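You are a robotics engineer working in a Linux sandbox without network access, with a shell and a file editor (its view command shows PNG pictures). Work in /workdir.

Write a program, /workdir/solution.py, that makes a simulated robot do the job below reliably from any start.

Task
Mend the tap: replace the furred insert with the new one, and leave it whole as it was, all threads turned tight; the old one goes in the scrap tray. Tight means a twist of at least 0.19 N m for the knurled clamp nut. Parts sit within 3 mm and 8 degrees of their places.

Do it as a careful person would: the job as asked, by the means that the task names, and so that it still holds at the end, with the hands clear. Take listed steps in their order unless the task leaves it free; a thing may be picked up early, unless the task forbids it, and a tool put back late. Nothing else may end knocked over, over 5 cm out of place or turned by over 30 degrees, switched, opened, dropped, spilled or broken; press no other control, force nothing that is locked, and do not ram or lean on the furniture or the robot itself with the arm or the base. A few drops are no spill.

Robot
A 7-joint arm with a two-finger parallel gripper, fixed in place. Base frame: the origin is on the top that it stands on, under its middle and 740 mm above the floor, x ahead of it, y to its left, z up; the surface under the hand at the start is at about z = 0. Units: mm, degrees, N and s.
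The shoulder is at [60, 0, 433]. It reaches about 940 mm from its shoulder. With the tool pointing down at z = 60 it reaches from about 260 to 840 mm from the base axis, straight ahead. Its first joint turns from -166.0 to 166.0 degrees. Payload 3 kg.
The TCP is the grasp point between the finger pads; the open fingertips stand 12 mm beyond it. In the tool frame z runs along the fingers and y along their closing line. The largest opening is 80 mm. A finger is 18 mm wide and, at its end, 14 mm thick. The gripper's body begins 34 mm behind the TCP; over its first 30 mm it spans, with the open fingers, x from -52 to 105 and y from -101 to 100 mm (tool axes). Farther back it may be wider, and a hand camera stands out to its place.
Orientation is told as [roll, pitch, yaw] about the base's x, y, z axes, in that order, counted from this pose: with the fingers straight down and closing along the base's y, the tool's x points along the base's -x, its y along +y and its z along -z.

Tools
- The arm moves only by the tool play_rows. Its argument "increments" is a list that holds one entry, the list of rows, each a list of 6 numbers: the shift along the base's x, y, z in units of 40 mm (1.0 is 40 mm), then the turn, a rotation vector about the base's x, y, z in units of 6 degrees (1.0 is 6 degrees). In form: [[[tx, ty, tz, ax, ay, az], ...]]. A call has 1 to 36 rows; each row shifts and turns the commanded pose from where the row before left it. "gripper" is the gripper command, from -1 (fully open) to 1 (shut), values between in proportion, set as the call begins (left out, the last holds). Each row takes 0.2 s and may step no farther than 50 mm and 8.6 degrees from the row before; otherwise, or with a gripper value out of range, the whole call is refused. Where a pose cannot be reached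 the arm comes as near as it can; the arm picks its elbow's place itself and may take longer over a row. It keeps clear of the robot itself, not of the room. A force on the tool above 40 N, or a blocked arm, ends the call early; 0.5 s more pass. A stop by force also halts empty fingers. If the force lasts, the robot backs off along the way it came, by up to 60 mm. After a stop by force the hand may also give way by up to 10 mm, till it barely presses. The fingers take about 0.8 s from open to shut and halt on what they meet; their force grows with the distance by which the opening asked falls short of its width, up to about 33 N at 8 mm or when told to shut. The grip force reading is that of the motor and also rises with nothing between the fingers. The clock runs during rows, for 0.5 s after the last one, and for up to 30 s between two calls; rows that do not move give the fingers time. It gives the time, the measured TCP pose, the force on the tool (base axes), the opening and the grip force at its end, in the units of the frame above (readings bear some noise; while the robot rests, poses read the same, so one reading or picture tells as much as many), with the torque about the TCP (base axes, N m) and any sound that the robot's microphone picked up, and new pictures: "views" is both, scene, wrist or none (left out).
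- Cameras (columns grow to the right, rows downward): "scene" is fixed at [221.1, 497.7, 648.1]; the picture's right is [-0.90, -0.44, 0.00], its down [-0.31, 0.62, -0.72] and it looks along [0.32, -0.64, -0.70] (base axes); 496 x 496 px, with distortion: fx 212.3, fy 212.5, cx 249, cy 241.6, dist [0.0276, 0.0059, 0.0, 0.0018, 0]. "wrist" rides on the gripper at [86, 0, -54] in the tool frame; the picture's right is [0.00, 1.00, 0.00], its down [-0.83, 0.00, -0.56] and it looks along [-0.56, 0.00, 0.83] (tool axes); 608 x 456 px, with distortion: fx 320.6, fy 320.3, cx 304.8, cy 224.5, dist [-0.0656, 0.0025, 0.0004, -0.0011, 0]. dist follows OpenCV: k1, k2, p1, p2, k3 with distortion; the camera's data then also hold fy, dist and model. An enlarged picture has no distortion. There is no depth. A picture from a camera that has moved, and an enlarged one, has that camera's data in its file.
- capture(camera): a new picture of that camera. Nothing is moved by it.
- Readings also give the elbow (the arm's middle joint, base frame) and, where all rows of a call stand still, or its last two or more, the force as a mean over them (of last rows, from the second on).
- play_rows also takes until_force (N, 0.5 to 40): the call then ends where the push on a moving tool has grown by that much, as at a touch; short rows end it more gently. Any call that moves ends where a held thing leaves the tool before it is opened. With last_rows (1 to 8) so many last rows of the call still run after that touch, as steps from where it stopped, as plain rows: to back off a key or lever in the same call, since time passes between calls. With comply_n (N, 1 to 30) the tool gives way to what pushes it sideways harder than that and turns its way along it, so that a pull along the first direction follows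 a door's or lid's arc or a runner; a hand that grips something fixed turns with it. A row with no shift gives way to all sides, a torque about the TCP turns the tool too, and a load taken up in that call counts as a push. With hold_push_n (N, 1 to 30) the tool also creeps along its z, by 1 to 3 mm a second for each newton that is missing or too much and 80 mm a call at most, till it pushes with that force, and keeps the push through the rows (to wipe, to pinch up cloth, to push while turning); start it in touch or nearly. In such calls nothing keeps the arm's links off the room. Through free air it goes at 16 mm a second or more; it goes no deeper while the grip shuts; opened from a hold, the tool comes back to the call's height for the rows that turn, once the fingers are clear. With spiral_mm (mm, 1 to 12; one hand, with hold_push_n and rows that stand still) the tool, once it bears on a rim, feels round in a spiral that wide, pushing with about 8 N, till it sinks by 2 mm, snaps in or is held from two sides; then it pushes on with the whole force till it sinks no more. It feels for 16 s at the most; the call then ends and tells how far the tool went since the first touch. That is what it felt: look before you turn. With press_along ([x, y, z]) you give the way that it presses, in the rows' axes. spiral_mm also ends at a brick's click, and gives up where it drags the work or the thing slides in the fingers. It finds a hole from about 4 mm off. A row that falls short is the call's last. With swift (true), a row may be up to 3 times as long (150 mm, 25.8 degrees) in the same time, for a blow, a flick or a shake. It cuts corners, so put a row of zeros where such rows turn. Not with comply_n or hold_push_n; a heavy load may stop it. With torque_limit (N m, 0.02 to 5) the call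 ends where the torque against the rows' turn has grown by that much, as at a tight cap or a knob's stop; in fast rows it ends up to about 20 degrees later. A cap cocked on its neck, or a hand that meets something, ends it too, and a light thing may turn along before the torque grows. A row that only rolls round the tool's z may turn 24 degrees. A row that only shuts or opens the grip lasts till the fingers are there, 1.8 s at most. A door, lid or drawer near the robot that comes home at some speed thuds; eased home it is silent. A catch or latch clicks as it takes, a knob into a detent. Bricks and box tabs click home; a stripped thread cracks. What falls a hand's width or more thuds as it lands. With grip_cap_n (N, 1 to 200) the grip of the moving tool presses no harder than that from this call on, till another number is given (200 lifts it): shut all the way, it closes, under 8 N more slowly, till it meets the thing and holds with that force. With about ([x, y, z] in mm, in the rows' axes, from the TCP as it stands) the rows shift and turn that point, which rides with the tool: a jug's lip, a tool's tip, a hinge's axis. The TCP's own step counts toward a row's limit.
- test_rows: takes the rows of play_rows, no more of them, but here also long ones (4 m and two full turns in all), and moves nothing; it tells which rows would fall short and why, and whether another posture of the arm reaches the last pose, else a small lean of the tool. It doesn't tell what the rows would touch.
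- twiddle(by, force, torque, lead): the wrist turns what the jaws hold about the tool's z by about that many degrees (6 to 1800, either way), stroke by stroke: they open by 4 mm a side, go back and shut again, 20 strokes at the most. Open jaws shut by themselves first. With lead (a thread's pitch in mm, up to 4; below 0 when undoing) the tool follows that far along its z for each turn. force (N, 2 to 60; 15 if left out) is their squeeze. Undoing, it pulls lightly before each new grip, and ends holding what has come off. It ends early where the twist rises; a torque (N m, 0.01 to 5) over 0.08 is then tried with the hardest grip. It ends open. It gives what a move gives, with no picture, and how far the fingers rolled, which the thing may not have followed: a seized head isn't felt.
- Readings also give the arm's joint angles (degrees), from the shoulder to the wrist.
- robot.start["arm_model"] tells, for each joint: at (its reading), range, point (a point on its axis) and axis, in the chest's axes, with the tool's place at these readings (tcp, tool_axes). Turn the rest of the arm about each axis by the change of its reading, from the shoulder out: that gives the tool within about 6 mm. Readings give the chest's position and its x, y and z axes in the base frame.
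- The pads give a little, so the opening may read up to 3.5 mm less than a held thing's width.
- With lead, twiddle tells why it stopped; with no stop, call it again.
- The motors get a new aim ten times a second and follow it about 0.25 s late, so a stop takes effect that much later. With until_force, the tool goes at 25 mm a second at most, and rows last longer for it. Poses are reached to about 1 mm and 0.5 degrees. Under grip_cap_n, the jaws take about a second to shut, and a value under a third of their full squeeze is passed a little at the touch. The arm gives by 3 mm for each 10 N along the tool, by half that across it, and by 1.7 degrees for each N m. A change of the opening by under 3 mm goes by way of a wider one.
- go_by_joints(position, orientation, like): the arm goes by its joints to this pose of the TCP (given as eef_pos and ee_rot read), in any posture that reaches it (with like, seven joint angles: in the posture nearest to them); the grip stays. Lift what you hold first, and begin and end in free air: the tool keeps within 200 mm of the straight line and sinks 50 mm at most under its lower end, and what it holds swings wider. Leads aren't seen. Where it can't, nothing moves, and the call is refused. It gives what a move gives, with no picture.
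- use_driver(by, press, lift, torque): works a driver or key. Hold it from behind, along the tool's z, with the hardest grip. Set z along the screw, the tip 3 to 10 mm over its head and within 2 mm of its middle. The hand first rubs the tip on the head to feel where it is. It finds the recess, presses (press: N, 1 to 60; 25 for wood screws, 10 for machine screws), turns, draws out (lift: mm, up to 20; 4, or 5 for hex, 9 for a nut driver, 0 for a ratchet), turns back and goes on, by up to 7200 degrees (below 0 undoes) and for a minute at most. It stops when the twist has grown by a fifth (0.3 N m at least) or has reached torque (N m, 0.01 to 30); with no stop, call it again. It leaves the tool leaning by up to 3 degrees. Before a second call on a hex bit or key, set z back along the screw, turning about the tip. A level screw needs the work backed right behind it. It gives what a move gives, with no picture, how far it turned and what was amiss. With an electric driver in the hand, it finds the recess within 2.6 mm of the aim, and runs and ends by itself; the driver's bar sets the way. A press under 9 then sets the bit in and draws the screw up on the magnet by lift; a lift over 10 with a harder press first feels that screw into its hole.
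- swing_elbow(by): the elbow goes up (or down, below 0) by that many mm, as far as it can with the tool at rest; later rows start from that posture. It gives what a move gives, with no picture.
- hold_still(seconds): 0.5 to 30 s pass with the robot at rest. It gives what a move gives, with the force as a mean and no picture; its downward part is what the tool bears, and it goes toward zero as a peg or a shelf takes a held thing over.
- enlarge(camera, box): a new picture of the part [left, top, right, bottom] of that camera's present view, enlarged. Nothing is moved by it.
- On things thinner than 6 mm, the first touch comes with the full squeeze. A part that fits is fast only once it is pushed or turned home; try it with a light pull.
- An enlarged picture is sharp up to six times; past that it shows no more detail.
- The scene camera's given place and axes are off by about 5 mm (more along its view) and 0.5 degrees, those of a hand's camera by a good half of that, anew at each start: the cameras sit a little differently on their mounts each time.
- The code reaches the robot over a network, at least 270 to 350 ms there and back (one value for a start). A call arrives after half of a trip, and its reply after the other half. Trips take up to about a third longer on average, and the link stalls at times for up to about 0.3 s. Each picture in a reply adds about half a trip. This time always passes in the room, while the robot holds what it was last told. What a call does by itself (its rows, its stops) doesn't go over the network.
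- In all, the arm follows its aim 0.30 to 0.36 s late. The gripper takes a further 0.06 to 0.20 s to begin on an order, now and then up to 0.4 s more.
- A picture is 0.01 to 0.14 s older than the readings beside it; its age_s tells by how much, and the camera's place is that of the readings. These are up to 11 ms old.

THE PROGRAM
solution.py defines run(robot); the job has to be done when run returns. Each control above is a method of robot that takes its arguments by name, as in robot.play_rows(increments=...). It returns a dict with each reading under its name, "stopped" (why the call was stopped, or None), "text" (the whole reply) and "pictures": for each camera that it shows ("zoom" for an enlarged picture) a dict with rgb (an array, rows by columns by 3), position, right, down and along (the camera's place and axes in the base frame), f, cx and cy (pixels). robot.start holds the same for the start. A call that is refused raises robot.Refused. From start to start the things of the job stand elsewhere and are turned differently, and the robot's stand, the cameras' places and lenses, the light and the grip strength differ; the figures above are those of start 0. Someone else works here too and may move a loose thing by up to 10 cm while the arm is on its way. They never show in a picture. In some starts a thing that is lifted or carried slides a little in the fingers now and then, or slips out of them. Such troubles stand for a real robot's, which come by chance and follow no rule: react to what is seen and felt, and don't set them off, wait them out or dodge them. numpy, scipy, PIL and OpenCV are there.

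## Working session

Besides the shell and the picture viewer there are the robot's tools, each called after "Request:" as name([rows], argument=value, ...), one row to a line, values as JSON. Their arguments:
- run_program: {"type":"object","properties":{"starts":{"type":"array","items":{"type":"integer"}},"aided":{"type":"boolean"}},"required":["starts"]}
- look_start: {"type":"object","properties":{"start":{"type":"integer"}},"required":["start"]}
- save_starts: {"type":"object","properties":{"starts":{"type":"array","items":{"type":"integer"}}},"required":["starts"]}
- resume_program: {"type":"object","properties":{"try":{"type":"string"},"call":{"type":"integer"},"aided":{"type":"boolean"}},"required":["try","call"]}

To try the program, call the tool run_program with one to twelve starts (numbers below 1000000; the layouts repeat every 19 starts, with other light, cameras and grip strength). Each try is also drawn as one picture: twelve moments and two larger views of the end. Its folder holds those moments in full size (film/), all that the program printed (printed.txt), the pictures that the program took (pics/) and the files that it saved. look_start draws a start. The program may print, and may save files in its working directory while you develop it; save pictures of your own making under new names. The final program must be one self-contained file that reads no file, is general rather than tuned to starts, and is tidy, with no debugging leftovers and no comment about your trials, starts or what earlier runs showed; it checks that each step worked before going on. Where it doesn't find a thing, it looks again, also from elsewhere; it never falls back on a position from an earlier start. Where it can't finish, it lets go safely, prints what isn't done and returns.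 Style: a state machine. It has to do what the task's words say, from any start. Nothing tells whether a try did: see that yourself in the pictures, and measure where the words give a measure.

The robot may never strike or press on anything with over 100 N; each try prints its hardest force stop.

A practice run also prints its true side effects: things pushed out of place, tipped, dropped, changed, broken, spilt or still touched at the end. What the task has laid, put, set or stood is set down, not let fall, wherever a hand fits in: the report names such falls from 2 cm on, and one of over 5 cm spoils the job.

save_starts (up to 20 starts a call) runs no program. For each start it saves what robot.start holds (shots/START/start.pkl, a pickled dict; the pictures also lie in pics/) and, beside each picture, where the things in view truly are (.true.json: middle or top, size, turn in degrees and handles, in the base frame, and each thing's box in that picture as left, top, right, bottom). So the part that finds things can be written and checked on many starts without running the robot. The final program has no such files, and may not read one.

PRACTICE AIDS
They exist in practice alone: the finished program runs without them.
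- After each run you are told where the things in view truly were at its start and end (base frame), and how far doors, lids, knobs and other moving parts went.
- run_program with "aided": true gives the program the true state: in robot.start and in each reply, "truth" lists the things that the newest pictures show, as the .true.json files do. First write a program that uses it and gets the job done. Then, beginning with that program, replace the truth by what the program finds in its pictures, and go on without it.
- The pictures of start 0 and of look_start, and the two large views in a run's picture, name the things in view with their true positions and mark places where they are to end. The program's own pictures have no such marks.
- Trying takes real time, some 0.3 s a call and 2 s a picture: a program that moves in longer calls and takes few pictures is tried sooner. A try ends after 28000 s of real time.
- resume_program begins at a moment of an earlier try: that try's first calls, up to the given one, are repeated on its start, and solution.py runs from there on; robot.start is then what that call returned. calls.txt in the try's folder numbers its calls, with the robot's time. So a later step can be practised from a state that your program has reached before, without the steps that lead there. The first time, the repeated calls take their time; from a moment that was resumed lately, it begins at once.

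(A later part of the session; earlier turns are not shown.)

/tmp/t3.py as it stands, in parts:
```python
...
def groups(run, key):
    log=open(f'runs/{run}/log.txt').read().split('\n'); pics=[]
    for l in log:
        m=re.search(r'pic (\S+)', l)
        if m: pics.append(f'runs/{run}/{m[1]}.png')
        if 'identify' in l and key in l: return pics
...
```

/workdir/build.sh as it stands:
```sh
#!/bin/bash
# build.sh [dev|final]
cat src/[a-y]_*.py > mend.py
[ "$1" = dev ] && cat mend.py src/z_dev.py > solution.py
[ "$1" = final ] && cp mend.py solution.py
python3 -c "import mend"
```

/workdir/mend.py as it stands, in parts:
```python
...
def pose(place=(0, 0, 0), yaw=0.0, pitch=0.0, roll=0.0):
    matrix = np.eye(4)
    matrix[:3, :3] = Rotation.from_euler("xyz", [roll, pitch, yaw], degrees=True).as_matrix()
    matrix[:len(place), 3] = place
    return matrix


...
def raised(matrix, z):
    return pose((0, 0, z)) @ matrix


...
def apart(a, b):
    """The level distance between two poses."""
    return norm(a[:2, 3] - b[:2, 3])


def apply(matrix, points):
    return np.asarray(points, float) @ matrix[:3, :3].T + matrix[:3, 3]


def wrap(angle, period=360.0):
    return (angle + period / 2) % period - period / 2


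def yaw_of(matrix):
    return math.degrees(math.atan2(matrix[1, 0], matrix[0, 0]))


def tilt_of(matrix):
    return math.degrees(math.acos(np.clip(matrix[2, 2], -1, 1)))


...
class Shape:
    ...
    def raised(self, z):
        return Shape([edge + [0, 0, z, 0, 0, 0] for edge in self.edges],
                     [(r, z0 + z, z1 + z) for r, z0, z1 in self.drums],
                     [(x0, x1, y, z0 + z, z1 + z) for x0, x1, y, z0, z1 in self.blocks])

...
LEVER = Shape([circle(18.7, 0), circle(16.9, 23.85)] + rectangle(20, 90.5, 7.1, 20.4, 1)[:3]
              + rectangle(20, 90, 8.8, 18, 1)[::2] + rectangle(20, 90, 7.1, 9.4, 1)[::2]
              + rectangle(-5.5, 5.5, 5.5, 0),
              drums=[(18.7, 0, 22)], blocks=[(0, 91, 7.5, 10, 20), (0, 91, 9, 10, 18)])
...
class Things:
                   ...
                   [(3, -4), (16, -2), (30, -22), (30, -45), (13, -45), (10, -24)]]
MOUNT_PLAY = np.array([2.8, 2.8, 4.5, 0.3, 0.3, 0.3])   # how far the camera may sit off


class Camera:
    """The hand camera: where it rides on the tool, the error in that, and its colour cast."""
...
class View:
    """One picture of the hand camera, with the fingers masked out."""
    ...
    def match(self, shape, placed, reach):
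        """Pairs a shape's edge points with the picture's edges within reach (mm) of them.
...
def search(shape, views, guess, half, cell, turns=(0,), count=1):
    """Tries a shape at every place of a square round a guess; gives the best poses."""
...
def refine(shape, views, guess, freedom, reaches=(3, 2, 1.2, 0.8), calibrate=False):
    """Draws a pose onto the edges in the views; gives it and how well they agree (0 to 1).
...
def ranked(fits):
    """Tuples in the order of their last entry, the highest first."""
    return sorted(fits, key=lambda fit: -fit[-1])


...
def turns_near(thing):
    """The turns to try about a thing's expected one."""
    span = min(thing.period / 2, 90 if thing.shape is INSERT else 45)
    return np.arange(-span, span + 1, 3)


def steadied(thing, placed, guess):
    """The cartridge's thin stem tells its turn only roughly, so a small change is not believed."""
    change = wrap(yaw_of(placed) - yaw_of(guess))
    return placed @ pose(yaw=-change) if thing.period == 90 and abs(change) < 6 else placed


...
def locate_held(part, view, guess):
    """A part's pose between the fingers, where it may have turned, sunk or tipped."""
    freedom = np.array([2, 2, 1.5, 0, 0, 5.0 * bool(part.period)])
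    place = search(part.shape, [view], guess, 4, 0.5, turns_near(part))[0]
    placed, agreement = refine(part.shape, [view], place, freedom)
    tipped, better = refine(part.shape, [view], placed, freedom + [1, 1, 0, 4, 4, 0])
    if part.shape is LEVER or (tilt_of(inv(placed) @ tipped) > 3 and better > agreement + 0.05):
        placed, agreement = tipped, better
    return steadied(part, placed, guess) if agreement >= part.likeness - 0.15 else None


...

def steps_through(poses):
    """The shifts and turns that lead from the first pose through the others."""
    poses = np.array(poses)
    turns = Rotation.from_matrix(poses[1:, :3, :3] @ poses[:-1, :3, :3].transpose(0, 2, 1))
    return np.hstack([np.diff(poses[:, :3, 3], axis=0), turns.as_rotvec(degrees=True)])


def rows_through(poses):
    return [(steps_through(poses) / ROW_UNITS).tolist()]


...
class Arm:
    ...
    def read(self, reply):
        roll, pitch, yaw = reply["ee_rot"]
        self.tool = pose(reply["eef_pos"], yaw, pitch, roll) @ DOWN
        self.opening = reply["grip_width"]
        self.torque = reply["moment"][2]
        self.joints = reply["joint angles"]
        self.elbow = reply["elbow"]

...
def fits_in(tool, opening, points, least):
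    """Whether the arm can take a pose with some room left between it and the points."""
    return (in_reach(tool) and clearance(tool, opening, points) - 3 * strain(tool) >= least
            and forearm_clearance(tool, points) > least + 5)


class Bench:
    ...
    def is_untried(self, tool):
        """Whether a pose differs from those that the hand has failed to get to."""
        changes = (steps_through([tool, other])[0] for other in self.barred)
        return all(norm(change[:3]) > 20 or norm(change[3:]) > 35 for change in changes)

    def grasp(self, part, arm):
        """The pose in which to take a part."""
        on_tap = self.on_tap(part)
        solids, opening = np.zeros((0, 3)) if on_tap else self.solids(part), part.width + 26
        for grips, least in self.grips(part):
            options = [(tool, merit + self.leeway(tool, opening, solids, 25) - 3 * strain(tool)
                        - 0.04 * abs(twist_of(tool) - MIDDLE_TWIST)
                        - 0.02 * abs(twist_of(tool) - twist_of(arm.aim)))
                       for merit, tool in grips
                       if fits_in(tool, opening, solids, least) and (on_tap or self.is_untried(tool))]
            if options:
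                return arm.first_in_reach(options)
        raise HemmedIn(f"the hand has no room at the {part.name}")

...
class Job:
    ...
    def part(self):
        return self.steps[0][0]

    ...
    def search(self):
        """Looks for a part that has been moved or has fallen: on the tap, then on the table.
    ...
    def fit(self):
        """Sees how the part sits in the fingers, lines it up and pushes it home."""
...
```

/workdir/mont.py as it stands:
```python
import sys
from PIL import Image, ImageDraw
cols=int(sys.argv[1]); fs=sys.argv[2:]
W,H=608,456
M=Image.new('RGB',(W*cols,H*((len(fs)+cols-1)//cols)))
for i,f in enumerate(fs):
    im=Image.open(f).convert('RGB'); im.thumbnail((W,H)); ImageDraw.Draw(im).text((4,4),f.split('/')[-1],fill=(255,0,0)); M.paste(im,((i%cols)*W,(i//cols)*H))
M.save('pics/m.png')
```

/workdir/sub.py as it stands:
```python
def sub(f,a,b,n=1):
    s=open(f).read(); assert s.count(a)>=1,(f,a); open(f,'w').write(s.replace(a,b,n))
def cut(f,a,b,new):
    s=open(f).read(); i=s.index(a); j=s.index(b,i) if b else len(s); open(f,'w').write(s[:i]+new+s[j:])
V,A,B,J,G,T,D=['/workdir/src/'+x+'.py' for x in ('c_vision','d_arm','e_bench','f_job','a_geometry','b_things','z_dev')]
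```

```bash
cd /workdir; cat ld.py; cat > lh.py <<'E'
from ld import *
import re, glob, json, sys, time
from PIL import Image
from multiprocessing import Pool
NAMES={'lever':'tap lever','heat stop ring':'heat stop ring','shroud':'tap shroud','clamp nut':'knurled clamp nut','cartridge':'tap cartridge','new insert':'new insert'}
def cases():
    for d in sorted(glob.glob('runs/05[57]_*')):
        L=open(d+'/log.txt').read().split('\n')
        for a,b in zip(L,L[1:]):
            m=re.match(r'\s+locate_held (.*) guess \((\S+) (\S+) (\S+) y(\S+) t(\S+)\)',b)
            if m and m[1] in NAMES: yield d,a.split()[-1],m[1],[float(x) for x in m.groups()[1:]]
def load(d,n):
    j=json.load(open(f'{d}/{n}.json')); p={k:(np.array(v) if isinstance(v,list) else v) for k,v in j.items() if k!='truth'}; p['rgb']=np.array(Image.open(f'{d}/{n}.png')); return p,j
def one(c):
    d,n,name,g=c
    p0,j0=load(d,sorted(glob.glob(d+'/000_*.png'))[0].split('/')[-1][:-4])
    tool=lambda j: M.pose(j['eef'],*j['rot'][::-1])@M.DOWN
    cam=M.Camera(p0,tool(j0)); p,j=load(d,n); cam.error=np.array(j['err'])
    v=M.View(cam,p,j['w']); T=M.Things(); part=[t for t in T.all if t.name==name][0]
    guess=M.pose(g[:3],g[3],g[4] if name=='lever' else 0)
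    t=j['truth'][NAMES[name]]; c=np.array(t['centre']); out=[]
    for f in FS:
        t0=time.process_time(); r=f(part,v,guess); dt=time.process_time()-t0
        if r is None: out.append(None); continue
        mid=M.apply(r,(37 if name=='lever' else 0,0,part.height/2))
        out.append(np.r_[mid-c,M.wrap(M.yaw_of(r)-t['yaw'],part.period) if part.period else 0,dt])
    return d[5:],n,name,out
exec(open('/tmp/w/lhnew.py').read())
FS=[M.locate_held,new]
R=Pool(2).map(one,list(cases()),2)
np.set_printoptions(precision=1,suppress=True)
for name in NAMES:
    for k in range(len(FS)):
        E=[r[3][k] for r in R if r[2]==name]; G=np.array([e for e in E if e is not None])
        print(name,k,len(E),'none',len(E)-len(G),'mean',G.mean(0),'sd',np.round(G.std(0)*10),'max',abs(G).max(0))
bad=lambda e: e is None or M.norm(e[:2])>1.5 or abs(e[2])>2.2 or abs(e[3])>4
for r in R:
    if bad(r[3][-1]): print(*r)
E
cat > /tmp/w/lhnew.py <<'E'
from mend import *
def new(part, view, guess):
    freedom = np.array([2, 2, 1.5, 0, 0, 5.0 * bool(part.period)])
    fits = []
    for sink in (0, 4, 8):
        place = search(part.shape, [view], raised(guess, -sink), 4, 0.5, turns_near(part))[0]
        for turn in range(0, 90, 10) if part.period == 90 else [0]:
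            placed, agreement = refine(part.shape, [view], place @ pose(yaw=turn), freedom)
            fits.append((placed, agreement, agreement - 0.01 * apart(placed, guess) - 0.003 * sink))
    placed, agreement, _ = ranked(fits)[0]
    tipped, better = refine(part.shape, [view], placed, freedom + [1, 1, 0, 4, 4, 0])
    if part.shape is LEVER or (tilt_of(inv(placed) @ tipped) > 3 and better > agreement + 0.05):
        placed, agreement = tipped, better
    if part.period == 90:
        change = wrap(yaw_of(placed) - yaw_of(guess)); placed = placed @ pose(yaw=wrap(change, 90) - change)
    return steadied(part, placed, guess) if agreement >= part.likeness - 0.15 else None
E
python3 - < lh.py
```

```text
import json, glob, pickle, numpy as np, cv2
from PIL import Image, ImageDraw
import mend as M
np.set_printoptions(precision=2, suppress=True, linewidth=170)
def pic(f):
    d = json.load(open(f[:-4] + '.json')); d['rgb'] = np.array(Image.open(f).convert('RGB')); return d
def camera(run):
    d = pic(sorted(glob.glob(f'/workdir/runs/{run}/000_*.png'))[0]); r = d['rot']
    return M.Camera(d, M.pose(d['eef'], r[2], r[1], r[0]) @ M.DOWN)
def views(run, files, cam=None):
    cam = cam or camera(run); ps = [pic(f) for f in files]
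    cam.error = np.array(ps[0]['err'])
    return [M.View(cam, p, p['w']) for p in ps]
def files(run, pat): return sorted(glob.glob(f'/workdir/runs/{run}/[0-9]*{pat}*.png'))
def draw(view, shape, placed):
    im = Image.fromarray(view.picture['rgb']); d = ImageDraw.Draw(im)
    e = shape.seen_from(M.apply(M.inv(placed), view.eye))
    for x, y in view.project(M.apply(placed, e[:, :3])): d.ellipse([x-1, y-1, x+1, y+1], fill='lime')
    return im
def sheet(ims, cols=4, W=456, H=342):
    m = Image.new('RGB', (W*cols, H*((len(ims)+cols-1)//cols)))
    for i, im in enumerate(ims): m.paste(im.resize((W, H)), (i % cols*W, i//cols*H))
    m.save('/workdir/pics/m.png')
lever 0 18 none 0 mean [-0.3  0.4 -0.3  0.1  0.2] sd [ 7. 10.  7.  6.  0.] max [2.2 2.7 1.5 1.8 0.2]
lever 1 18 none 0 mean [ 0.   0.1 -0.6  0.1  0.4] sd [4. 5. 4. 5. 0.] max [0.9 1.3 1.5 1.8 0.5]
heat stop ring 0 22 none 1 mean [ 0.1 -0.2 -0.2  0.   0. ] sd [12.  6.  9.  0.  0.] max [4.4 1.4 3.2 0.  0. ]
heat stop ring 1 22 none 1 mean [ 0.3 -0.2 -0.3  0.   0. ] sd [7. 5. 7. 0. 0.] max [2.5 1.1 3.2 0.  0. ]
shroud 0 23 none 0 mean [-0.1 -0.3 -0.2  0.   0. ] sd [4. 5. 4. 0. 0.] max [0.9 1.1 0.8 0.  0. ]
shroud 1 23 none 0 mean [-0.1 -0.3 -0.2  0.   0. ] sd [4. 5. 4. 0. 0.] max [0.9 1.1 0.8 0.  0. ]
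clamp nut 0 19 none 0 mean [ 0.1 -0.1 -0.2  0.   0. ] sd [3. 5. 4. 0. 0.] max [0.9 0.9 1.  0.  0. ]
clamp nut 1 19 none 0 mean [ 0.1 -0.1 -0.2  0.   0. ] sd [3. 5. 4. 0. 0.] max [0.9 0.9 1.  0.  0. ]
cartridge 0 32 none 0 mean [-0.  -0.1 -0.2  4.4  0.1] sd [ 4.  4.  5. 89.  0.] max [ 0.9  1.1  1.1 30.7  0.1]
cartridge 1 32 none 0 mean [ 0.  -0.1 -0.3 -2.1  0.3] sd [ 4.  4.  6. 56.  0.] max [ 0.9  1.1  1.3 31.8  0.4]
new insert 0 38 none 2 mean [ 0.2 -0.1 -1.8  0.1  0.1] sd [ 4.  4. 22.  4.  0.] max [1.  1.1 5.3 0.9 0.1]
new insert 1 38 none 0 mean [ 0.2 -0.1 -1.7  0.1  0.2] sd [ 4.  4. 21.  4.  0.] max [1.  1.1 5.3 1.1 0.2]
055_start8 108_fit_newz new insert [array([ 0.4,  0.5, -4.6, -0.1,  0.1]), array([ 0.4,  0.5, -4.6, -0.1,  0.2])]
055_start8 115_fit_newz new insert [array([-0.3, -0.2, -4.4, -0.3,  0.1]), array([-0.3, -0.2, -4.4, -0.3,  0.2])]
055_start8 116_fit_newz new insert [array([ 0.8,  0.3, -4.8,  0.5,  0.1]), array([ 0.8,  0.3, -4.8,  0.5,  0.2])]
055_start8 117_fit_newz new insert [array([ 0.3, -0.5, -4.7, -0.1,  0.1]), array([ 0.3, -0.5, -4.7, -0.1,  0.2])]
055_start8 124_fit_newz new insert [array([ 0.3, -0.2, -4.6,  0.4,  0.1]), array([ 0.3, -0.2, -4.6,  0.4,  0.2])]
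055_start8 125_fit_newz new insert [array([ 0.5, -0.2, -5.3,  0.1,  0.1]), array([ 0.5, -0.2, -5.3,  0.1,  0.2])]
055_start8 132_fit_newz new insert [array([ 0.7, -0.2, -5. ,  0.7,  0.1]), array([ 0.7, -0.2, -5. ,  0.7,  0.2])]
055_start8 139_fit_newz new insert [array([ 0.7, -0.9, -5. , -0.1,  0.1]), array([ 0.7, -0.9, -5. , -0.1,  0.2])]
055_start8 146_fit_newz new insert [array([ 0.2, -0. , -4.8,  0.3,  0.1]), array([ 0.2, -0. , -4.8,  0.3,  0.2])]
055_start8 147_fit_newz new insert [array([ 0.4, -0. , -4.9,  0.2,  0.1]), array([ 0.4, -0. , -4.9,  0.2,  0.2])]
055_start8 154_fit_newz new insert [array([ 0.6, -0.5, -5.1,  0. ,  0.1]), array([ 0.6, -0.5, -5.1,  0. ,  0.2])]
055_start8 161_fit_newz new insert [array([ 0.1, -0.3, -4.9,  0.2,  0.1]), array([ 0.1, -0.3, -4.9,  0.2,  0.2])]
057_start17 105_fit_ringz heat stop ring [None, None]
057_start17 106_fit_ringz heat stop ring [array([ 2.5,  0.9, -3.2,  0. ,  0. ]), array([ 2.5,  0.9, -3.2,  0. ,  0. ])]
057_start4 045_fit_cartridgez cartridge [array([-0.1, -0.3, -0.7, 14.9,  0.1]), array([ -0. ,  -0.3,  -0.7, -31.8,   0.4])]
057_start4 046_fit_cartridgez cartridge [array([-0.6,  0.3, -0.2, 14.8,  0.1]), array([-0.6,  0.3, -0.2, -5.5,  0.4])]
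057_start4 053_fit_cartridgez cartridge [array([ 0.2,  0.1, -0.1, 16. ,  0.1]), array([ 0.2,  0.1, -0.2, -4.6,  0.3])]
```

```bash
cd /workdir; python3 - <<'E'
from sub import *
sub(V,'''    place = search(part.shape, [view], guess, 4, 0.5, turns_near(part))[0]
    placed, agreement = refine(part.shape, [view], place, freedom)
''','''    sectors = np.array_split(turns_near(part), 9 if part.period == 90 else 1)
    places = (search(part.shape, [view], raised(guess, -sink), 4, 0.5, turns)[0]
              for sink, turns in product((0, 4, 8), sectors))
    placed, agreement = max(
        (refine(part.shape, [view], place, freedom) for place in places),
        key=lambda fit: fit[1] - np.abs(steps_through([guess, fit[0]])[0]) @ SLIP_DOUBT)
''')
sub(V,'''may sit off
''','''may sit off
SLIP_DOUBT = (0.01, 0.01, 0.003, 0, 0, 0.002)   # agreement that a slip must win, per mm or degree
''')
s=open(A).read(); i=s.index('def steps_through'); j=s.index('def rows_through'); blk=s[i:j]
open(A,'w').write(s[:i]+s[j:])
sub(G,'def apply(matrix',blk+'def apply(matrix')
E
./build.sh dev; sed -i 's/^FS=.*/FS=[new,M.locate_held]/' lh.py; python3 - < lh.py | grep -v 055_start8
```

```text
lever 0 18 none 0 mean [ 0.   0.1 -0.6  0.1  0.4] sd [4. 5. 4. 5. 0.] max [0.9 1.3 1.5 1.8 0.5]
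lever 1 18 none 0 mean [ 0.   0.1 -0.6  0.1  0.5] sd [4. 5. 4. 5. 0.] max [0.9 1.3 1.5 1.8 0.5]
heat stop ring 0 22 none 1 mean [ 0.3 -0.2 -0.3  0.   0. ] sd [7. 5. 7. 0. 0.] max [2.5 1.1 3.2 0.  0. ]
heat stop ring 1 22 none 1 mean [ 0.3 -0.2 -0.3  0.   0. ] sd [7. 5. 7. 0. 0.] max [2.5 1.1 3.2 0.  0. ]
shroud 0 23 none 0 mean [-0.1 -0.3 -0.2  0.   0. ] sd [4. 5. 4. 0. 0.] max [0.9 1.1 0.8 0.  0. ]
shroud 1 23 none 0 mean [-0.1 -0.3 -0.2  0.   0. ] sd [4. 5. 4. 0. 0.] max [0.9 1.1 0.8 0.  0. ]
clamp nut 0 19 none 0 mean [ 0.1 -0.1 -0.2  0.   0. ] sd [3. 5. 4. 0. 0.] max [0.9 0.9 1.  0.  0. ]
clamp nut 1 19 none 0 mean [ 0.1 -0.1 -0.2  0.   0. ] sd [3. 5. 4. 0. 0.] max [0.9 0.9 1.  0.  0. ]
cartridge 0 32 none 0 mean [ 0.  -0.1 -0.3 -2.1  0.4] sd [ 4.  4.  6. 56.  0.] max [ 0.9  1.1  1.3 31.8  0.4]
cartridge 1 32 none 0 mean [ 0.  -0.  -0.3 -0.5  0.6] sd [ 5.  4.  5. 17.  0.] max [0.9 1.1 1.3 5.4 0.6]
new insert 0 38 none 0 mean [ 0.2 -0.1 -1.7  0.1  0.2] sd [ 4.  4. 21.  4.  0.] max [1.  1.1 5.3 1.1 0.2]
new insert 1 38 none 0 mean [ 0.2 -0.  -1.8  0.   0.2] sd [ 4.  4. 22.  4.  0.] max [1.  1.1 5.6 1.1 0.2]
057_start17 105_fit_ringz heat stop ring [None, None]
057_start17 106_fit_ringz heat stop ring [array([ 2.5,  0.9, -3.2,  0. ,  0. ]), array([ 2.5,  0.9, -3.2,  0. ,  0. ])]
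057_start4 046_fit_cartridgez cartridge [array([-0.6,  0.3, -0.2, -5.5,  0.4]), array([-0.6,  0.3, -0.2, -5.4,  0.5])]
```

```bash
cd /workdir; awk 'length>100{print FILENAME":"FNR": "$0}' src/[a-y]_*.py; python3 -m pyflakes mend.py 2>&1 | head; python3 - <<'E'
import ast,re,collections
s=open('mend.py').read(); t=ast.parse(s)
names=[n.name for n in ast.walk(t) if isinstance(n,(ast.FunctionDef,ast.ClassDef))]+[x.id for n in t.body if isinstance(n,ast.Assign) for tg in n.targets for x in ast.walk(tg) if isinstance(x,ast.Name)]+[a.asname or a.name for n in t.body if isinstance(n,(ast.Import,ast.ImportFrom)) for a in n.names]
used=collections.Counter([n.id for n in ast.walk(t) if isinstance(n,ast.Name) and isinstance(n.ctx,ast.Load)]+[n.attr for n in ast.walk(t) if isinstance(n,ast.Attribute) and isinstance(n.ctx,ast.Load)])
print([n for n in names if not used[n]])
for f in ast.walk(t):
    if isinstance(f,ast.FunctionDef):
        st={n.id for n in ast.walk(f) if isinstance(n,ast.Name) and isinstance(n.ctx,ast.Store)}|{a.arg for a in f.args.args}
        ld={n.id for n in ast.walk(f) if isinstance(n,ast.Name) and isinstance(n.ctx,ast.Load)}
        u=st-ld-{'_','self'}
        if u: print(f.name,u)
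E
```

```text
src/e_bench.py:224:                        if fits_in(tool, opening, solids, least) and (on_tap or self.is_untried(tool))]
src/e_bench.py:231:         """(merit, pose) pairs for the shut fingers behind a part; it had better not roll or turn."""
python3.13: No module named pyflakes
['__init__', '__add__', '__init__', '__init__', '__init__', '__init__', '__init__', '__init__']
```

```bash
cd /workdir; python3 - <<'E'
from sub import *
sub(B,'''                       for merit, tool in grips
                       if fits_in(tool, opening, solids, least) and (on_tap or self.is_untried(tool))]''','''                       for merit, tool in grips if fits_in(tool, opening, solids, least)
                       and (on_tap or self.is_untried(tool))]''')
sub(B,"for the shut fingers behind a part; it had better not roll or turn.","for the shut fingers behind a part; it should not roll or turn.")
E
./build.sh dev
```

```text
(no output)
```

Request:
run_program(starts=[400,401,402,403,404,405,406,407,408,409,410,411])

```text
start 400: the program ran to its end; ended at 581 s after 278 calls; force stops 0; side effects: none; picture: runs/058_start400/film.png
truly, at the start (base frame, mm): new insert middle [435.0, -280.0, 14.0], turned 18.0 degrees; tap shroud middle [383.0, -494.0, 121.0], turned 135.0 degrees; heat stop ring middle [383.0, -494.0, 160.0], turned 135.0 degrees; tap lever middle [357.0, -467.0, 176.0], turned 135.0 degrees; scrap tray top [309.0, -179.0, 4.0], turned -122.0 degrees; leaflet middle [48.0, -539.0, 133.0], turned 126.0 degrees
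truly, at the end (base frame, mm): tap shroud middle [384.0, -494.0, 121.0], turned 135.0 degrees; heat stop ring middle [383.0, -493.0, 161.0], turned 135.0 degrees; tap lever middle [358.0, -468.0, 175.0], turned 135.0 degrees; furred insert middle [310.0, -180.0, 18.0], turned 151.0 degrees; scrap tray top [309.0, -179.0, 4.0], turned -122.0 degrees; leaflet middle [48.0, -539.0, 133.0], turned 126.0 degrees
end 581.2 calls 278 left 0

start 401: the program ran to its end; ended at 700 s after 332 calls; force stops 0; side effects: none; picture: runs/058_start401/film.png
truly, at the start (base frame, mm): new insert middle [335.0, 77.0, 14.0], turned -111.0 degrees; tap shroud middle [570.0, -78.0, 121.0], turned 180.0 degrees; tap lever middle [533.0, -78.0, 176.0], turned 180.0 degrees; scrap tray top [260.0, -108.0, 4.0], turned 180.0 degrees; leaflet middle [327.0, -308.0, 133.0], turned 177.0 degrees
truly, at the end (base frame, mm): tap shroud middle [570.0, -78.0, 121.0], turned 180.0 degrees; tap lever middle [533.0, -79.0, 175.0], turned -180.0 degrees; furred insert middle [260.0, -114.0, 18.0], turned 45.0 degrees; scrap tray top [260.0, -108.0, 4.0], turned 180.0 degrees; leaflet middle [327.0, -308.0, 133.0], turned 177.0 degrees
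end 699.6 calls 332 left 0

start 402: the program ran to its end; ended at 616 s after 293 calls; force stops 0; side effects: none; picture: runs/058_start402/film.png
truly, at the start (base frame, mm): new insert middle [653.0, 414.0, 14.0], turned 62.0 degrees; tap shroud middle [355.0, 324.0, 121.0], turned 45.0 degrees; heat stop ring middle [355.0, 324.0, 160.0], turned 45.0 degrees; tap lever middle [381.0, 350.0, 176.0], turned 45.0 degrees; scrap tray top [553.0, 564.0, 4.0], turned 45.0 degrees
truly, at the end (base frame, mm): tap shroud middle [354.0, 324.0, 121.0], turned 46.0 degrees; heat stop ring middle [356.0, 324.0, 161.0], turned 45.0 degrees; tap lever middle [382.0, 350.0, 175.0], turned 45.0 degrees; furred insert middle [554.0, 564.0, 18.0], turned 60.0 degrees; scrap tray top [553.0, 564.0, 4.0], turned 45.0 degrees; leaflet middle [356.0, 695.0, 133.0], turned 63.0 degrees
end 616.1 calls 293 left 0

start 403: the program ran to its end; ended at 620 s after 311 calls; force stops 0; side effects: none; picture: runs/058_start403/film.png
truly, at the start (base frame, mm): new insert middle [332.0, -108.0, 14.0], turned -124.0 degrees; tap shroud middle [419.0, -458.0, 121.0], turned 135.0 degrees; heat stop ring middle [419.0, -458.0, 160.0], turned 135.0 degrees; tap lever middle [393.0, -432.0, 176.0], turned 135.0 degrees; scrap tray top [419.0, -254.0, 4.0], turned 82.0 degrees
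truly, at the end (base frame, mm): tap shroud middle [419.0, -458.0, 121.0], turned 135.0 degrees; heat stop ring middle [418.0, -457.0, 161.0], turned 135.0 degrees; tap lever middle [393.0, -432.0, 175.0], turned 135.0 degrees; furred insert middle [417.0, -254.0, 18.0], turned 105.0 degrees; scrap tray top [419.0, -254.0, 4.0], turned 82.0 degrees; scrap tray middle [419.0, -254.0, 13.0], turned 82.0 degrees
end 619.5 calls 311 left 0

start 404: the program ran to its end; ended at 660 s after 305 calls; force stops 0; side effects: none; picture: runs/058_start404/film.png
truly, at the start (base frame, mm): new insert middle [71.0, 600.0, 14.0], turned 70.0 degrees; tap shroud middle [143.0, 536.0, 121.0], turned 45.0 degrees; heat stop ring middle [143.0, 536.0, 160.0], turned 45.0 degrees; tap lever middle [169.0, 562.0, 176.0], turned 45.0 degrees; scrap tray top [341.0, 776.0, 4.0], turned 45.0 degrees
truly, at the end (base frame, mm): tap shroud middle [143.0, 536.0, 121.0], turned 45.0 degrees; heat stop ring middle [142.0, 537.0, 161.0], turned 45.0 degrees; tap lever middle [169.0, 562.0, 175.0], turned 45.0 degrees; furred insert middle [343.0, 768.0, 18.0], turned 14.0 degrees; scrap tray top [340.0, 777.0, 4.0], turned 45.0 degrees; leaflet middle [180.0, 902.0, 133.0], turned 51.0 degrees
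end 659.3 calls 305 left 0

start 405: the program ran to its end; ended at 751 s after 359 calls; force stops 0; side effects: none; picture: runs/058_start405/film.png
truly, at the start (base frame, mm): new insert middle [431.0, -175.0, 14.0], turned 51.0 degrees; tap shroud middle [454.0, -423.0, 121.0], turned 135.0 degrees; heat stop ring middle [454.0, -423.0, 160.0], turned 135.0 degrees; tap lever middle [428.0, -397.0, 176.0], turned 135.0 degrees; scrap tray top [214.0, -225.0, 4.0], turned 135.0 degrees; scrap tray middle [214.0, -225.0, 13.0], turned 135.0 degrees
truly, at the end (base frame, mm): tap shroud middle [454.0, -423.0, 121.0], turned 132.0 degrees; tap lever middle [427.0, -397.0, 175.0], turned 135.0 degrees; furred insert middle [212.0, -225.0, 18.0], turned 150.0 degrees; scrap tray top [214.0, -225.0, 4.0], turned 135.0 degrees; leaflet middle [85.0, -428.0, 133.0], turned 154.0 degrees
Setback: the clamp nut slipped from the fingers
end 750.4 calls 359 left 0

start 406: the program ran to its end; ended at 620 s after 298 calls; force stops 0; side effects: none; picture: runs/058_start406/film.png
truly, at the start (base frame, mm): new insert middle [343.0, 496.0, 14.0], turned -122.0 degrees; tap shroud middle [423.0, 383.0, 121.0], turned -135.0 degrees; heat stop ring middle [423.0, 383.0, 160.0], turned -135.0 degrees; tap lever middle [397.0, 357.0, 176.0], turned -135.0 degrees; scrap tray top [225.0, 143.0, 4.0], turned -135.0 degrees; leaflet middle [454.0, -43.0, 133.0], turned -140.0 degrees
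truly, at the end (base frame, mm): tap shroud middle [423.0, 383.0, 121.0], turned -134.0 degrees; tap lever middle [396.0, 357.0, 175.0], turned -135.0 degrees; furred insert middle [238.0, 145.0, 18.0], turned -45.0 degrees; scrap tray top [225.0, 143.0, 4.0], turned -135.0 degrees
end 619.7 calls 298 left 0

start 407: the program ran to its end; ended at 937 s after 431 calls; force stops 0; side effects: none; picture: runs/058_start407/film.png
truly, at the start (base frame, mm): new insert middle [244.0, 434.0, 14.0], turned 134.0 degrees; tap shroud middle [278.0, 620.0, 121.0], turned -90.0 degrees; tap lever middle [278.0, 583.0, 176.0], turned -90.0 degrees; scrap tray top [308.0, 310.0, 4.0], turned -90.0 degrees; leaflet middle [546.0, 257.0, 133.0], turned -110.0 degrees; scrap tray middle [308.0, 310.0, 13.0], turned -90.0 degrees
truly, at the end (base frame, mm): tap shroud middle [278.0, 621.0, 121.0], turned -89.0 degrees; tap lever middle [277.0, 584.0, 175.0], turned -90.0 degrees; furred insert middle [306.0, 310.0, 18.0], turned -165.0 degrees; scrap tray top [308.0, 310.0, 4.0], turned -90.0 degrees
Setback: the tap was not found
Setback: the tap was not found
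Setback: the lever slipped from the fingers
end 937.1 calls 431 left 0

start 408: the program ran to its end; ended at 636 s after 288 calls; force stops 0; side effects: none; picture: runs/058_start408/film.png
truly, at the start (base frame, mm): new insert middle [581.0, 458.0, 14.0], turned 153.0 degrees; tap shroud middle [284.0, 395.0, 121.0], turned 45.0 degrees; tap lever middle [310.0, 421.0, 176.0], turned 45.0 degrees; scrap tray top [482.0, 635.0, 4.0], turned 45.0 degrees
truly, at the end (base frame, mm): tap shroud middle [284.0, 395.0, 121.0], turned 44.0 degrees; heat stop ring middle [284.0, 395.0, 161.0], turned 46.0 degrees; tap lever middle [310.0, 422.0, 175.0], turned 46.0 degrees; furred insert middle [484.0, 635.0, 18.0], turned 45.0 degrees; scrap tray top [482.0, 635.0, 4.0], turned 45.0 degrees; leaflet middle [194.0, 684.0, 133.0], turned 59.0 degrees
end 635.8 calls 288 left 0

start 409: the program ran to its end; ended at 765 s after 365 calls; force stops 0; side effects: none; picture: runs/058_start409/film.png
truly, at the start (base frame, mm): new insert middle [512.0, 261.0, 14.0], turned -48.0 degrees; tap shroud middle [635.0, 171.0, 121.0], turned -135.0 degrees; heat stop ring middle [635.0, 171.0, 160.0], turned -135.0 degrees; tap lever middle [609.0, 145.0, 176.0], turned -135.0 degrees; scrap tray top [437.0, -69.0, 4.0], turned -135.0 degrees; leaflet middle [662.0, -193.0, 133.0], turned -121.0 degrees; scrap tray middle [437.0, -69.0, 13.0], turned -135.0 degrees
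truly, at the end (base frame, mm): tap shroud middle [636.0, 171.0, 121.0], turned -56.0 degrees; heat stop ring middle [636.0, 171.0, 161.0], turned -135.0 degrees; tap lever middle [609.0, 145.0, 175.0], turned -135.0 degrees; furred insert middle [438.0, -71.0, 18.0], turned 150.0 degrees; scrap tray top [437.0, -69.0, 4.0], turned -135.0 degrees; leaflet middle [662.0, -193.0, 133.0], turned -121.0 degrees
Setback: the shroud slipped from the fingers
end 764.6 calls 365 left 0

start 410: the program ran to its end; ended at 561 s after 285 calls; force stops 0; side effects: none; picture: runs/058_start410/film.png
truly, at the start (base frame, mm): new insert middle [312.0, 557.0, 14.0], turned 147.0 degrees; tap shroud middle [143.0, 465.0, 121.0], turned 45.0 degrees; tap lever middle [169.0, 491.0, 176.0], turned 45.0 degrees; scrap tray top [341.0, 706.0, 4.0], turned 45.0 degrees
truly, at the end (base frame, mm): tap shroud middle [143.0, 466.0, 121.0], turned 45.0 degrees; heat stop ring middle [143.0, 465.0, 161.0], turned 45.0 degrees; tap lever middle [169.0, 492.0, 175.0], turned 45.0 degrees; furred insert middle [342.0, 706.0, 18.0], turned 45.0 degrees; scrap tray top [341.0, 706.0, 4.0], turned 45.0 degrees; leaflet middle [105.0, 719.0, 133.0], turned 45.0 degrees
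end 560.8 calls 285 left 0

start 411: the program ran to its end; ended at 583 s after 276 calls; force stops 0; side effects: none; picture: runs/058_start411/film.png
truly, at the start (base frame, mm): new insert middle [353.0, -294.0, 14.0], turned 79.0 degrees; tap shroud middle [419.0, -458.0, 121.0], turned 135.0 degrees; heat stop ring middle [419.0, -458.0, 160.0], turned 135.0 degrees; tap lever middle [393.0, -432.0, 176.0], turned 135.0 degrees; scrap tray top [178.0, -260.0, 4.0], turned 135.0 degrees; leaflet middle [-40.0, -384.0, 133.0], turned 149.0 degrees
truly, at the end (base frame, mm): tap shroud middle [419.0, -458.0, 121.0], turned 135.0 degrees; heat stop ring middle [418.0, -459.0, 161.0], turned 136.0 degrees; tap lever middle [392.0, -432.0, 175.0], turned 135.0 degrees; furred insert middle [178.0, -259.0, 18.0], turned 45.0 degrees; scrap tray top [178.0, -260.0, 4.0], turned 135.0 degrees
end 582.4 calls 276 left 0
```

```bash
cd /workdir; cat > tq.sh <<'E'
for d in runs/$1_*; do echo -n "$d: "; awk '/^== tighten/{f=1} /^== check/{f=0} f' $d/log.txt | grep -oE "Mz \S+" | tail -5 | tr '\n' ' '; echo -n " strokes "; awk '/^== tighten/{f=1} /^== check/{f=0} f' $d/log.txt | grep -c torque_; done
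E
bash tq.sh 058; head -75 runs/058_start407/log.txt | grep -vE " n7 " | sed -E "s/ e \[[^]]*\]//; s/ F .*//; s/ +/ /g" | cut -c1-200; python3 mont.py 4 $(ls runs/058_start407/0{00,01,02,03,04,05,06,07}_*.png)
```

```text
runs/058_start400: Mz -0.11 Mz 0.3 Mz 0.35 Mz 0.32 Mz 0.01  strokes 5
runs/058_start401: Mz -0.23 Mz 0.55 Mz 0.61 Mz 0.45 Mz -0.01  strokes 8
runs/058_start402: Mz 0.26 Mz 0.28 Mz 0.31 Mz 0.35 Mz -0.02  strokes 6
runs/058_start403: Mz -0.34 Mz 0.34 Mz 0.38 Mz 0.35 Mz -0.03  strokes 7
runs/058_start404: Mz -0.04 Mz 0.35 Mz 0.28 Mz 0.46 Mz 0.02  strokes 5
runs/058_start405: Mz 0.26 Mz 0.27 Mz 0.32 Mz 0.35 Mz 0.02  strokes 5
runs/058_start406: Mz 0.24 Mz 0.23 Mz 0.29 Mz 0.36 Mz 0.01  strokes 6
runs/058_start407: Mz 0.12 Mz 0.33 Mz 0.32 Mz 0.55 Mz -0.01  strokes 6
runs/058_start408: Mz 0.47 Mz 0.41 Mz 0.34 Mz 0.29 Mz 0.0  strokes 5
runs/058_start409: Mz -0.34 Mz 0.31 Mz 0.46 Mz 0.57 Mz 0.0  strokes 6
runs/058_start410: Mz -0.25 Mz 0.31 Mz 0.33 Mz 0.33 Mz -0.01  strokes 6
runs/058_start411: Mz 0.31 Mz 0.46 Mz 0.52 Mz 0.37 Mz -0.01  strokes 5
== unfold lever tries 0
== survey lever tries 0
1 n4 t 1.6 p [480.0, 180.8, 449.9] r [0.0, 0.0, 0.0]
2 n6 t 3.7 p [479.5, 180.7, 449.6] r [0.0, -0.1, -66.9]
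3 pic 000_survey_lever
5 pic 001_survey_lever
7 pic 002_survey_lever
9 pic 003_survey_lever
10 n3 t 15.3 p [450.9, 227.4, 428.7] r [0.3, 0.1, -150.1]
11 n2 t 16.6 p [451.0, 227.2, 428.8] r [0.2, 0.1, -150.1]
12 pic 004_survey_lever
14 pic 005_survey_lever
16 pic 006_survey_lever
18 pic 007_survey_lever
19 n3 {'until_f': 8} t 30.8 p [421.0, 151.2, 429.4] r [0.3, 0.1, -67.3]
20 n2 t 32.1 p [421.1, 151.3, 429.3] r [0.3, 0.0, -67.3]
21 pic 008_survey_lever
23 pic 009_survey_lever
25 pic 010_survey_lever
27 pic 011_survey_lever
28 n8 {'until_f': 8} t 50.6 p [237.1, 176.5, 431.0] r [0.1, 0.2, -135.3]
29 n2 t 52.0 p [237.3, 176.6, 431.1] r [0.1, 0.1, -135.3]
30 pic 012_survey_lever
32 pic 013_survey_lever
34 pic 014_survey_lever
36 pic 015_survey_lever
!! Setback the tap was not found
 tap None tray None new None cam [ -0.63 -41.26 -28.59 -0.07 0.07 -0.14] cpu 4.5
== back_off lever tries 1
== unfold lever tries 1
== survey lever tries 1
37 n11 {'until_f': 8} t 73.9 p [456.4, 308.6, 448.7] r [0.1, 0.1, -52.1]
38 n2 t 75.2 p [456.4, 308.6, 448.9] r [0.1, 0.1, -52.1]
39 pic 016_survey_lever
41 pic 017_survey_lever
43 pic 018_survey_lever
45 pic 019_survey_lever
46 n15 {'until_f': 8} t 106.1 p [480.0, -185.3, 429.0] r [-0.2, 0.1, 156.4]
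47 n2 t 107.4 p [479.9, -185.1, 429.0] r [-0.2, 0.1, 156.4]
48 pic 020_survey_lever
50 pic 021_survey_lever
52 pic 022_survey_lever
54 pic 023_survey_lever
55 n13 {'until_f': 8} t 135.1 p [375.3, 222.3, 429.7] r [-0.2, -0.2, -55.1]
56 n2 t 136.5 p [375.4, 222.1, 429.8] r [-0.1, -0.2, -55.1]
57 pic 024_survey_lever
59 pic 025_survey_lever
61 pic 026_survey_lever
63 pic 027_survey_lever
64 n3 {'until_f': 8} t 149.6 p [357.3, 277.5, 431.2] r [0.2, 0.1, -137.0]
65 n2 t 151.0 p [357.4, 277.3, 431.2] r [0.2, 0.1, -137.0]
66 pic 028_survey_lever
68 pic 029_survey_lever
```

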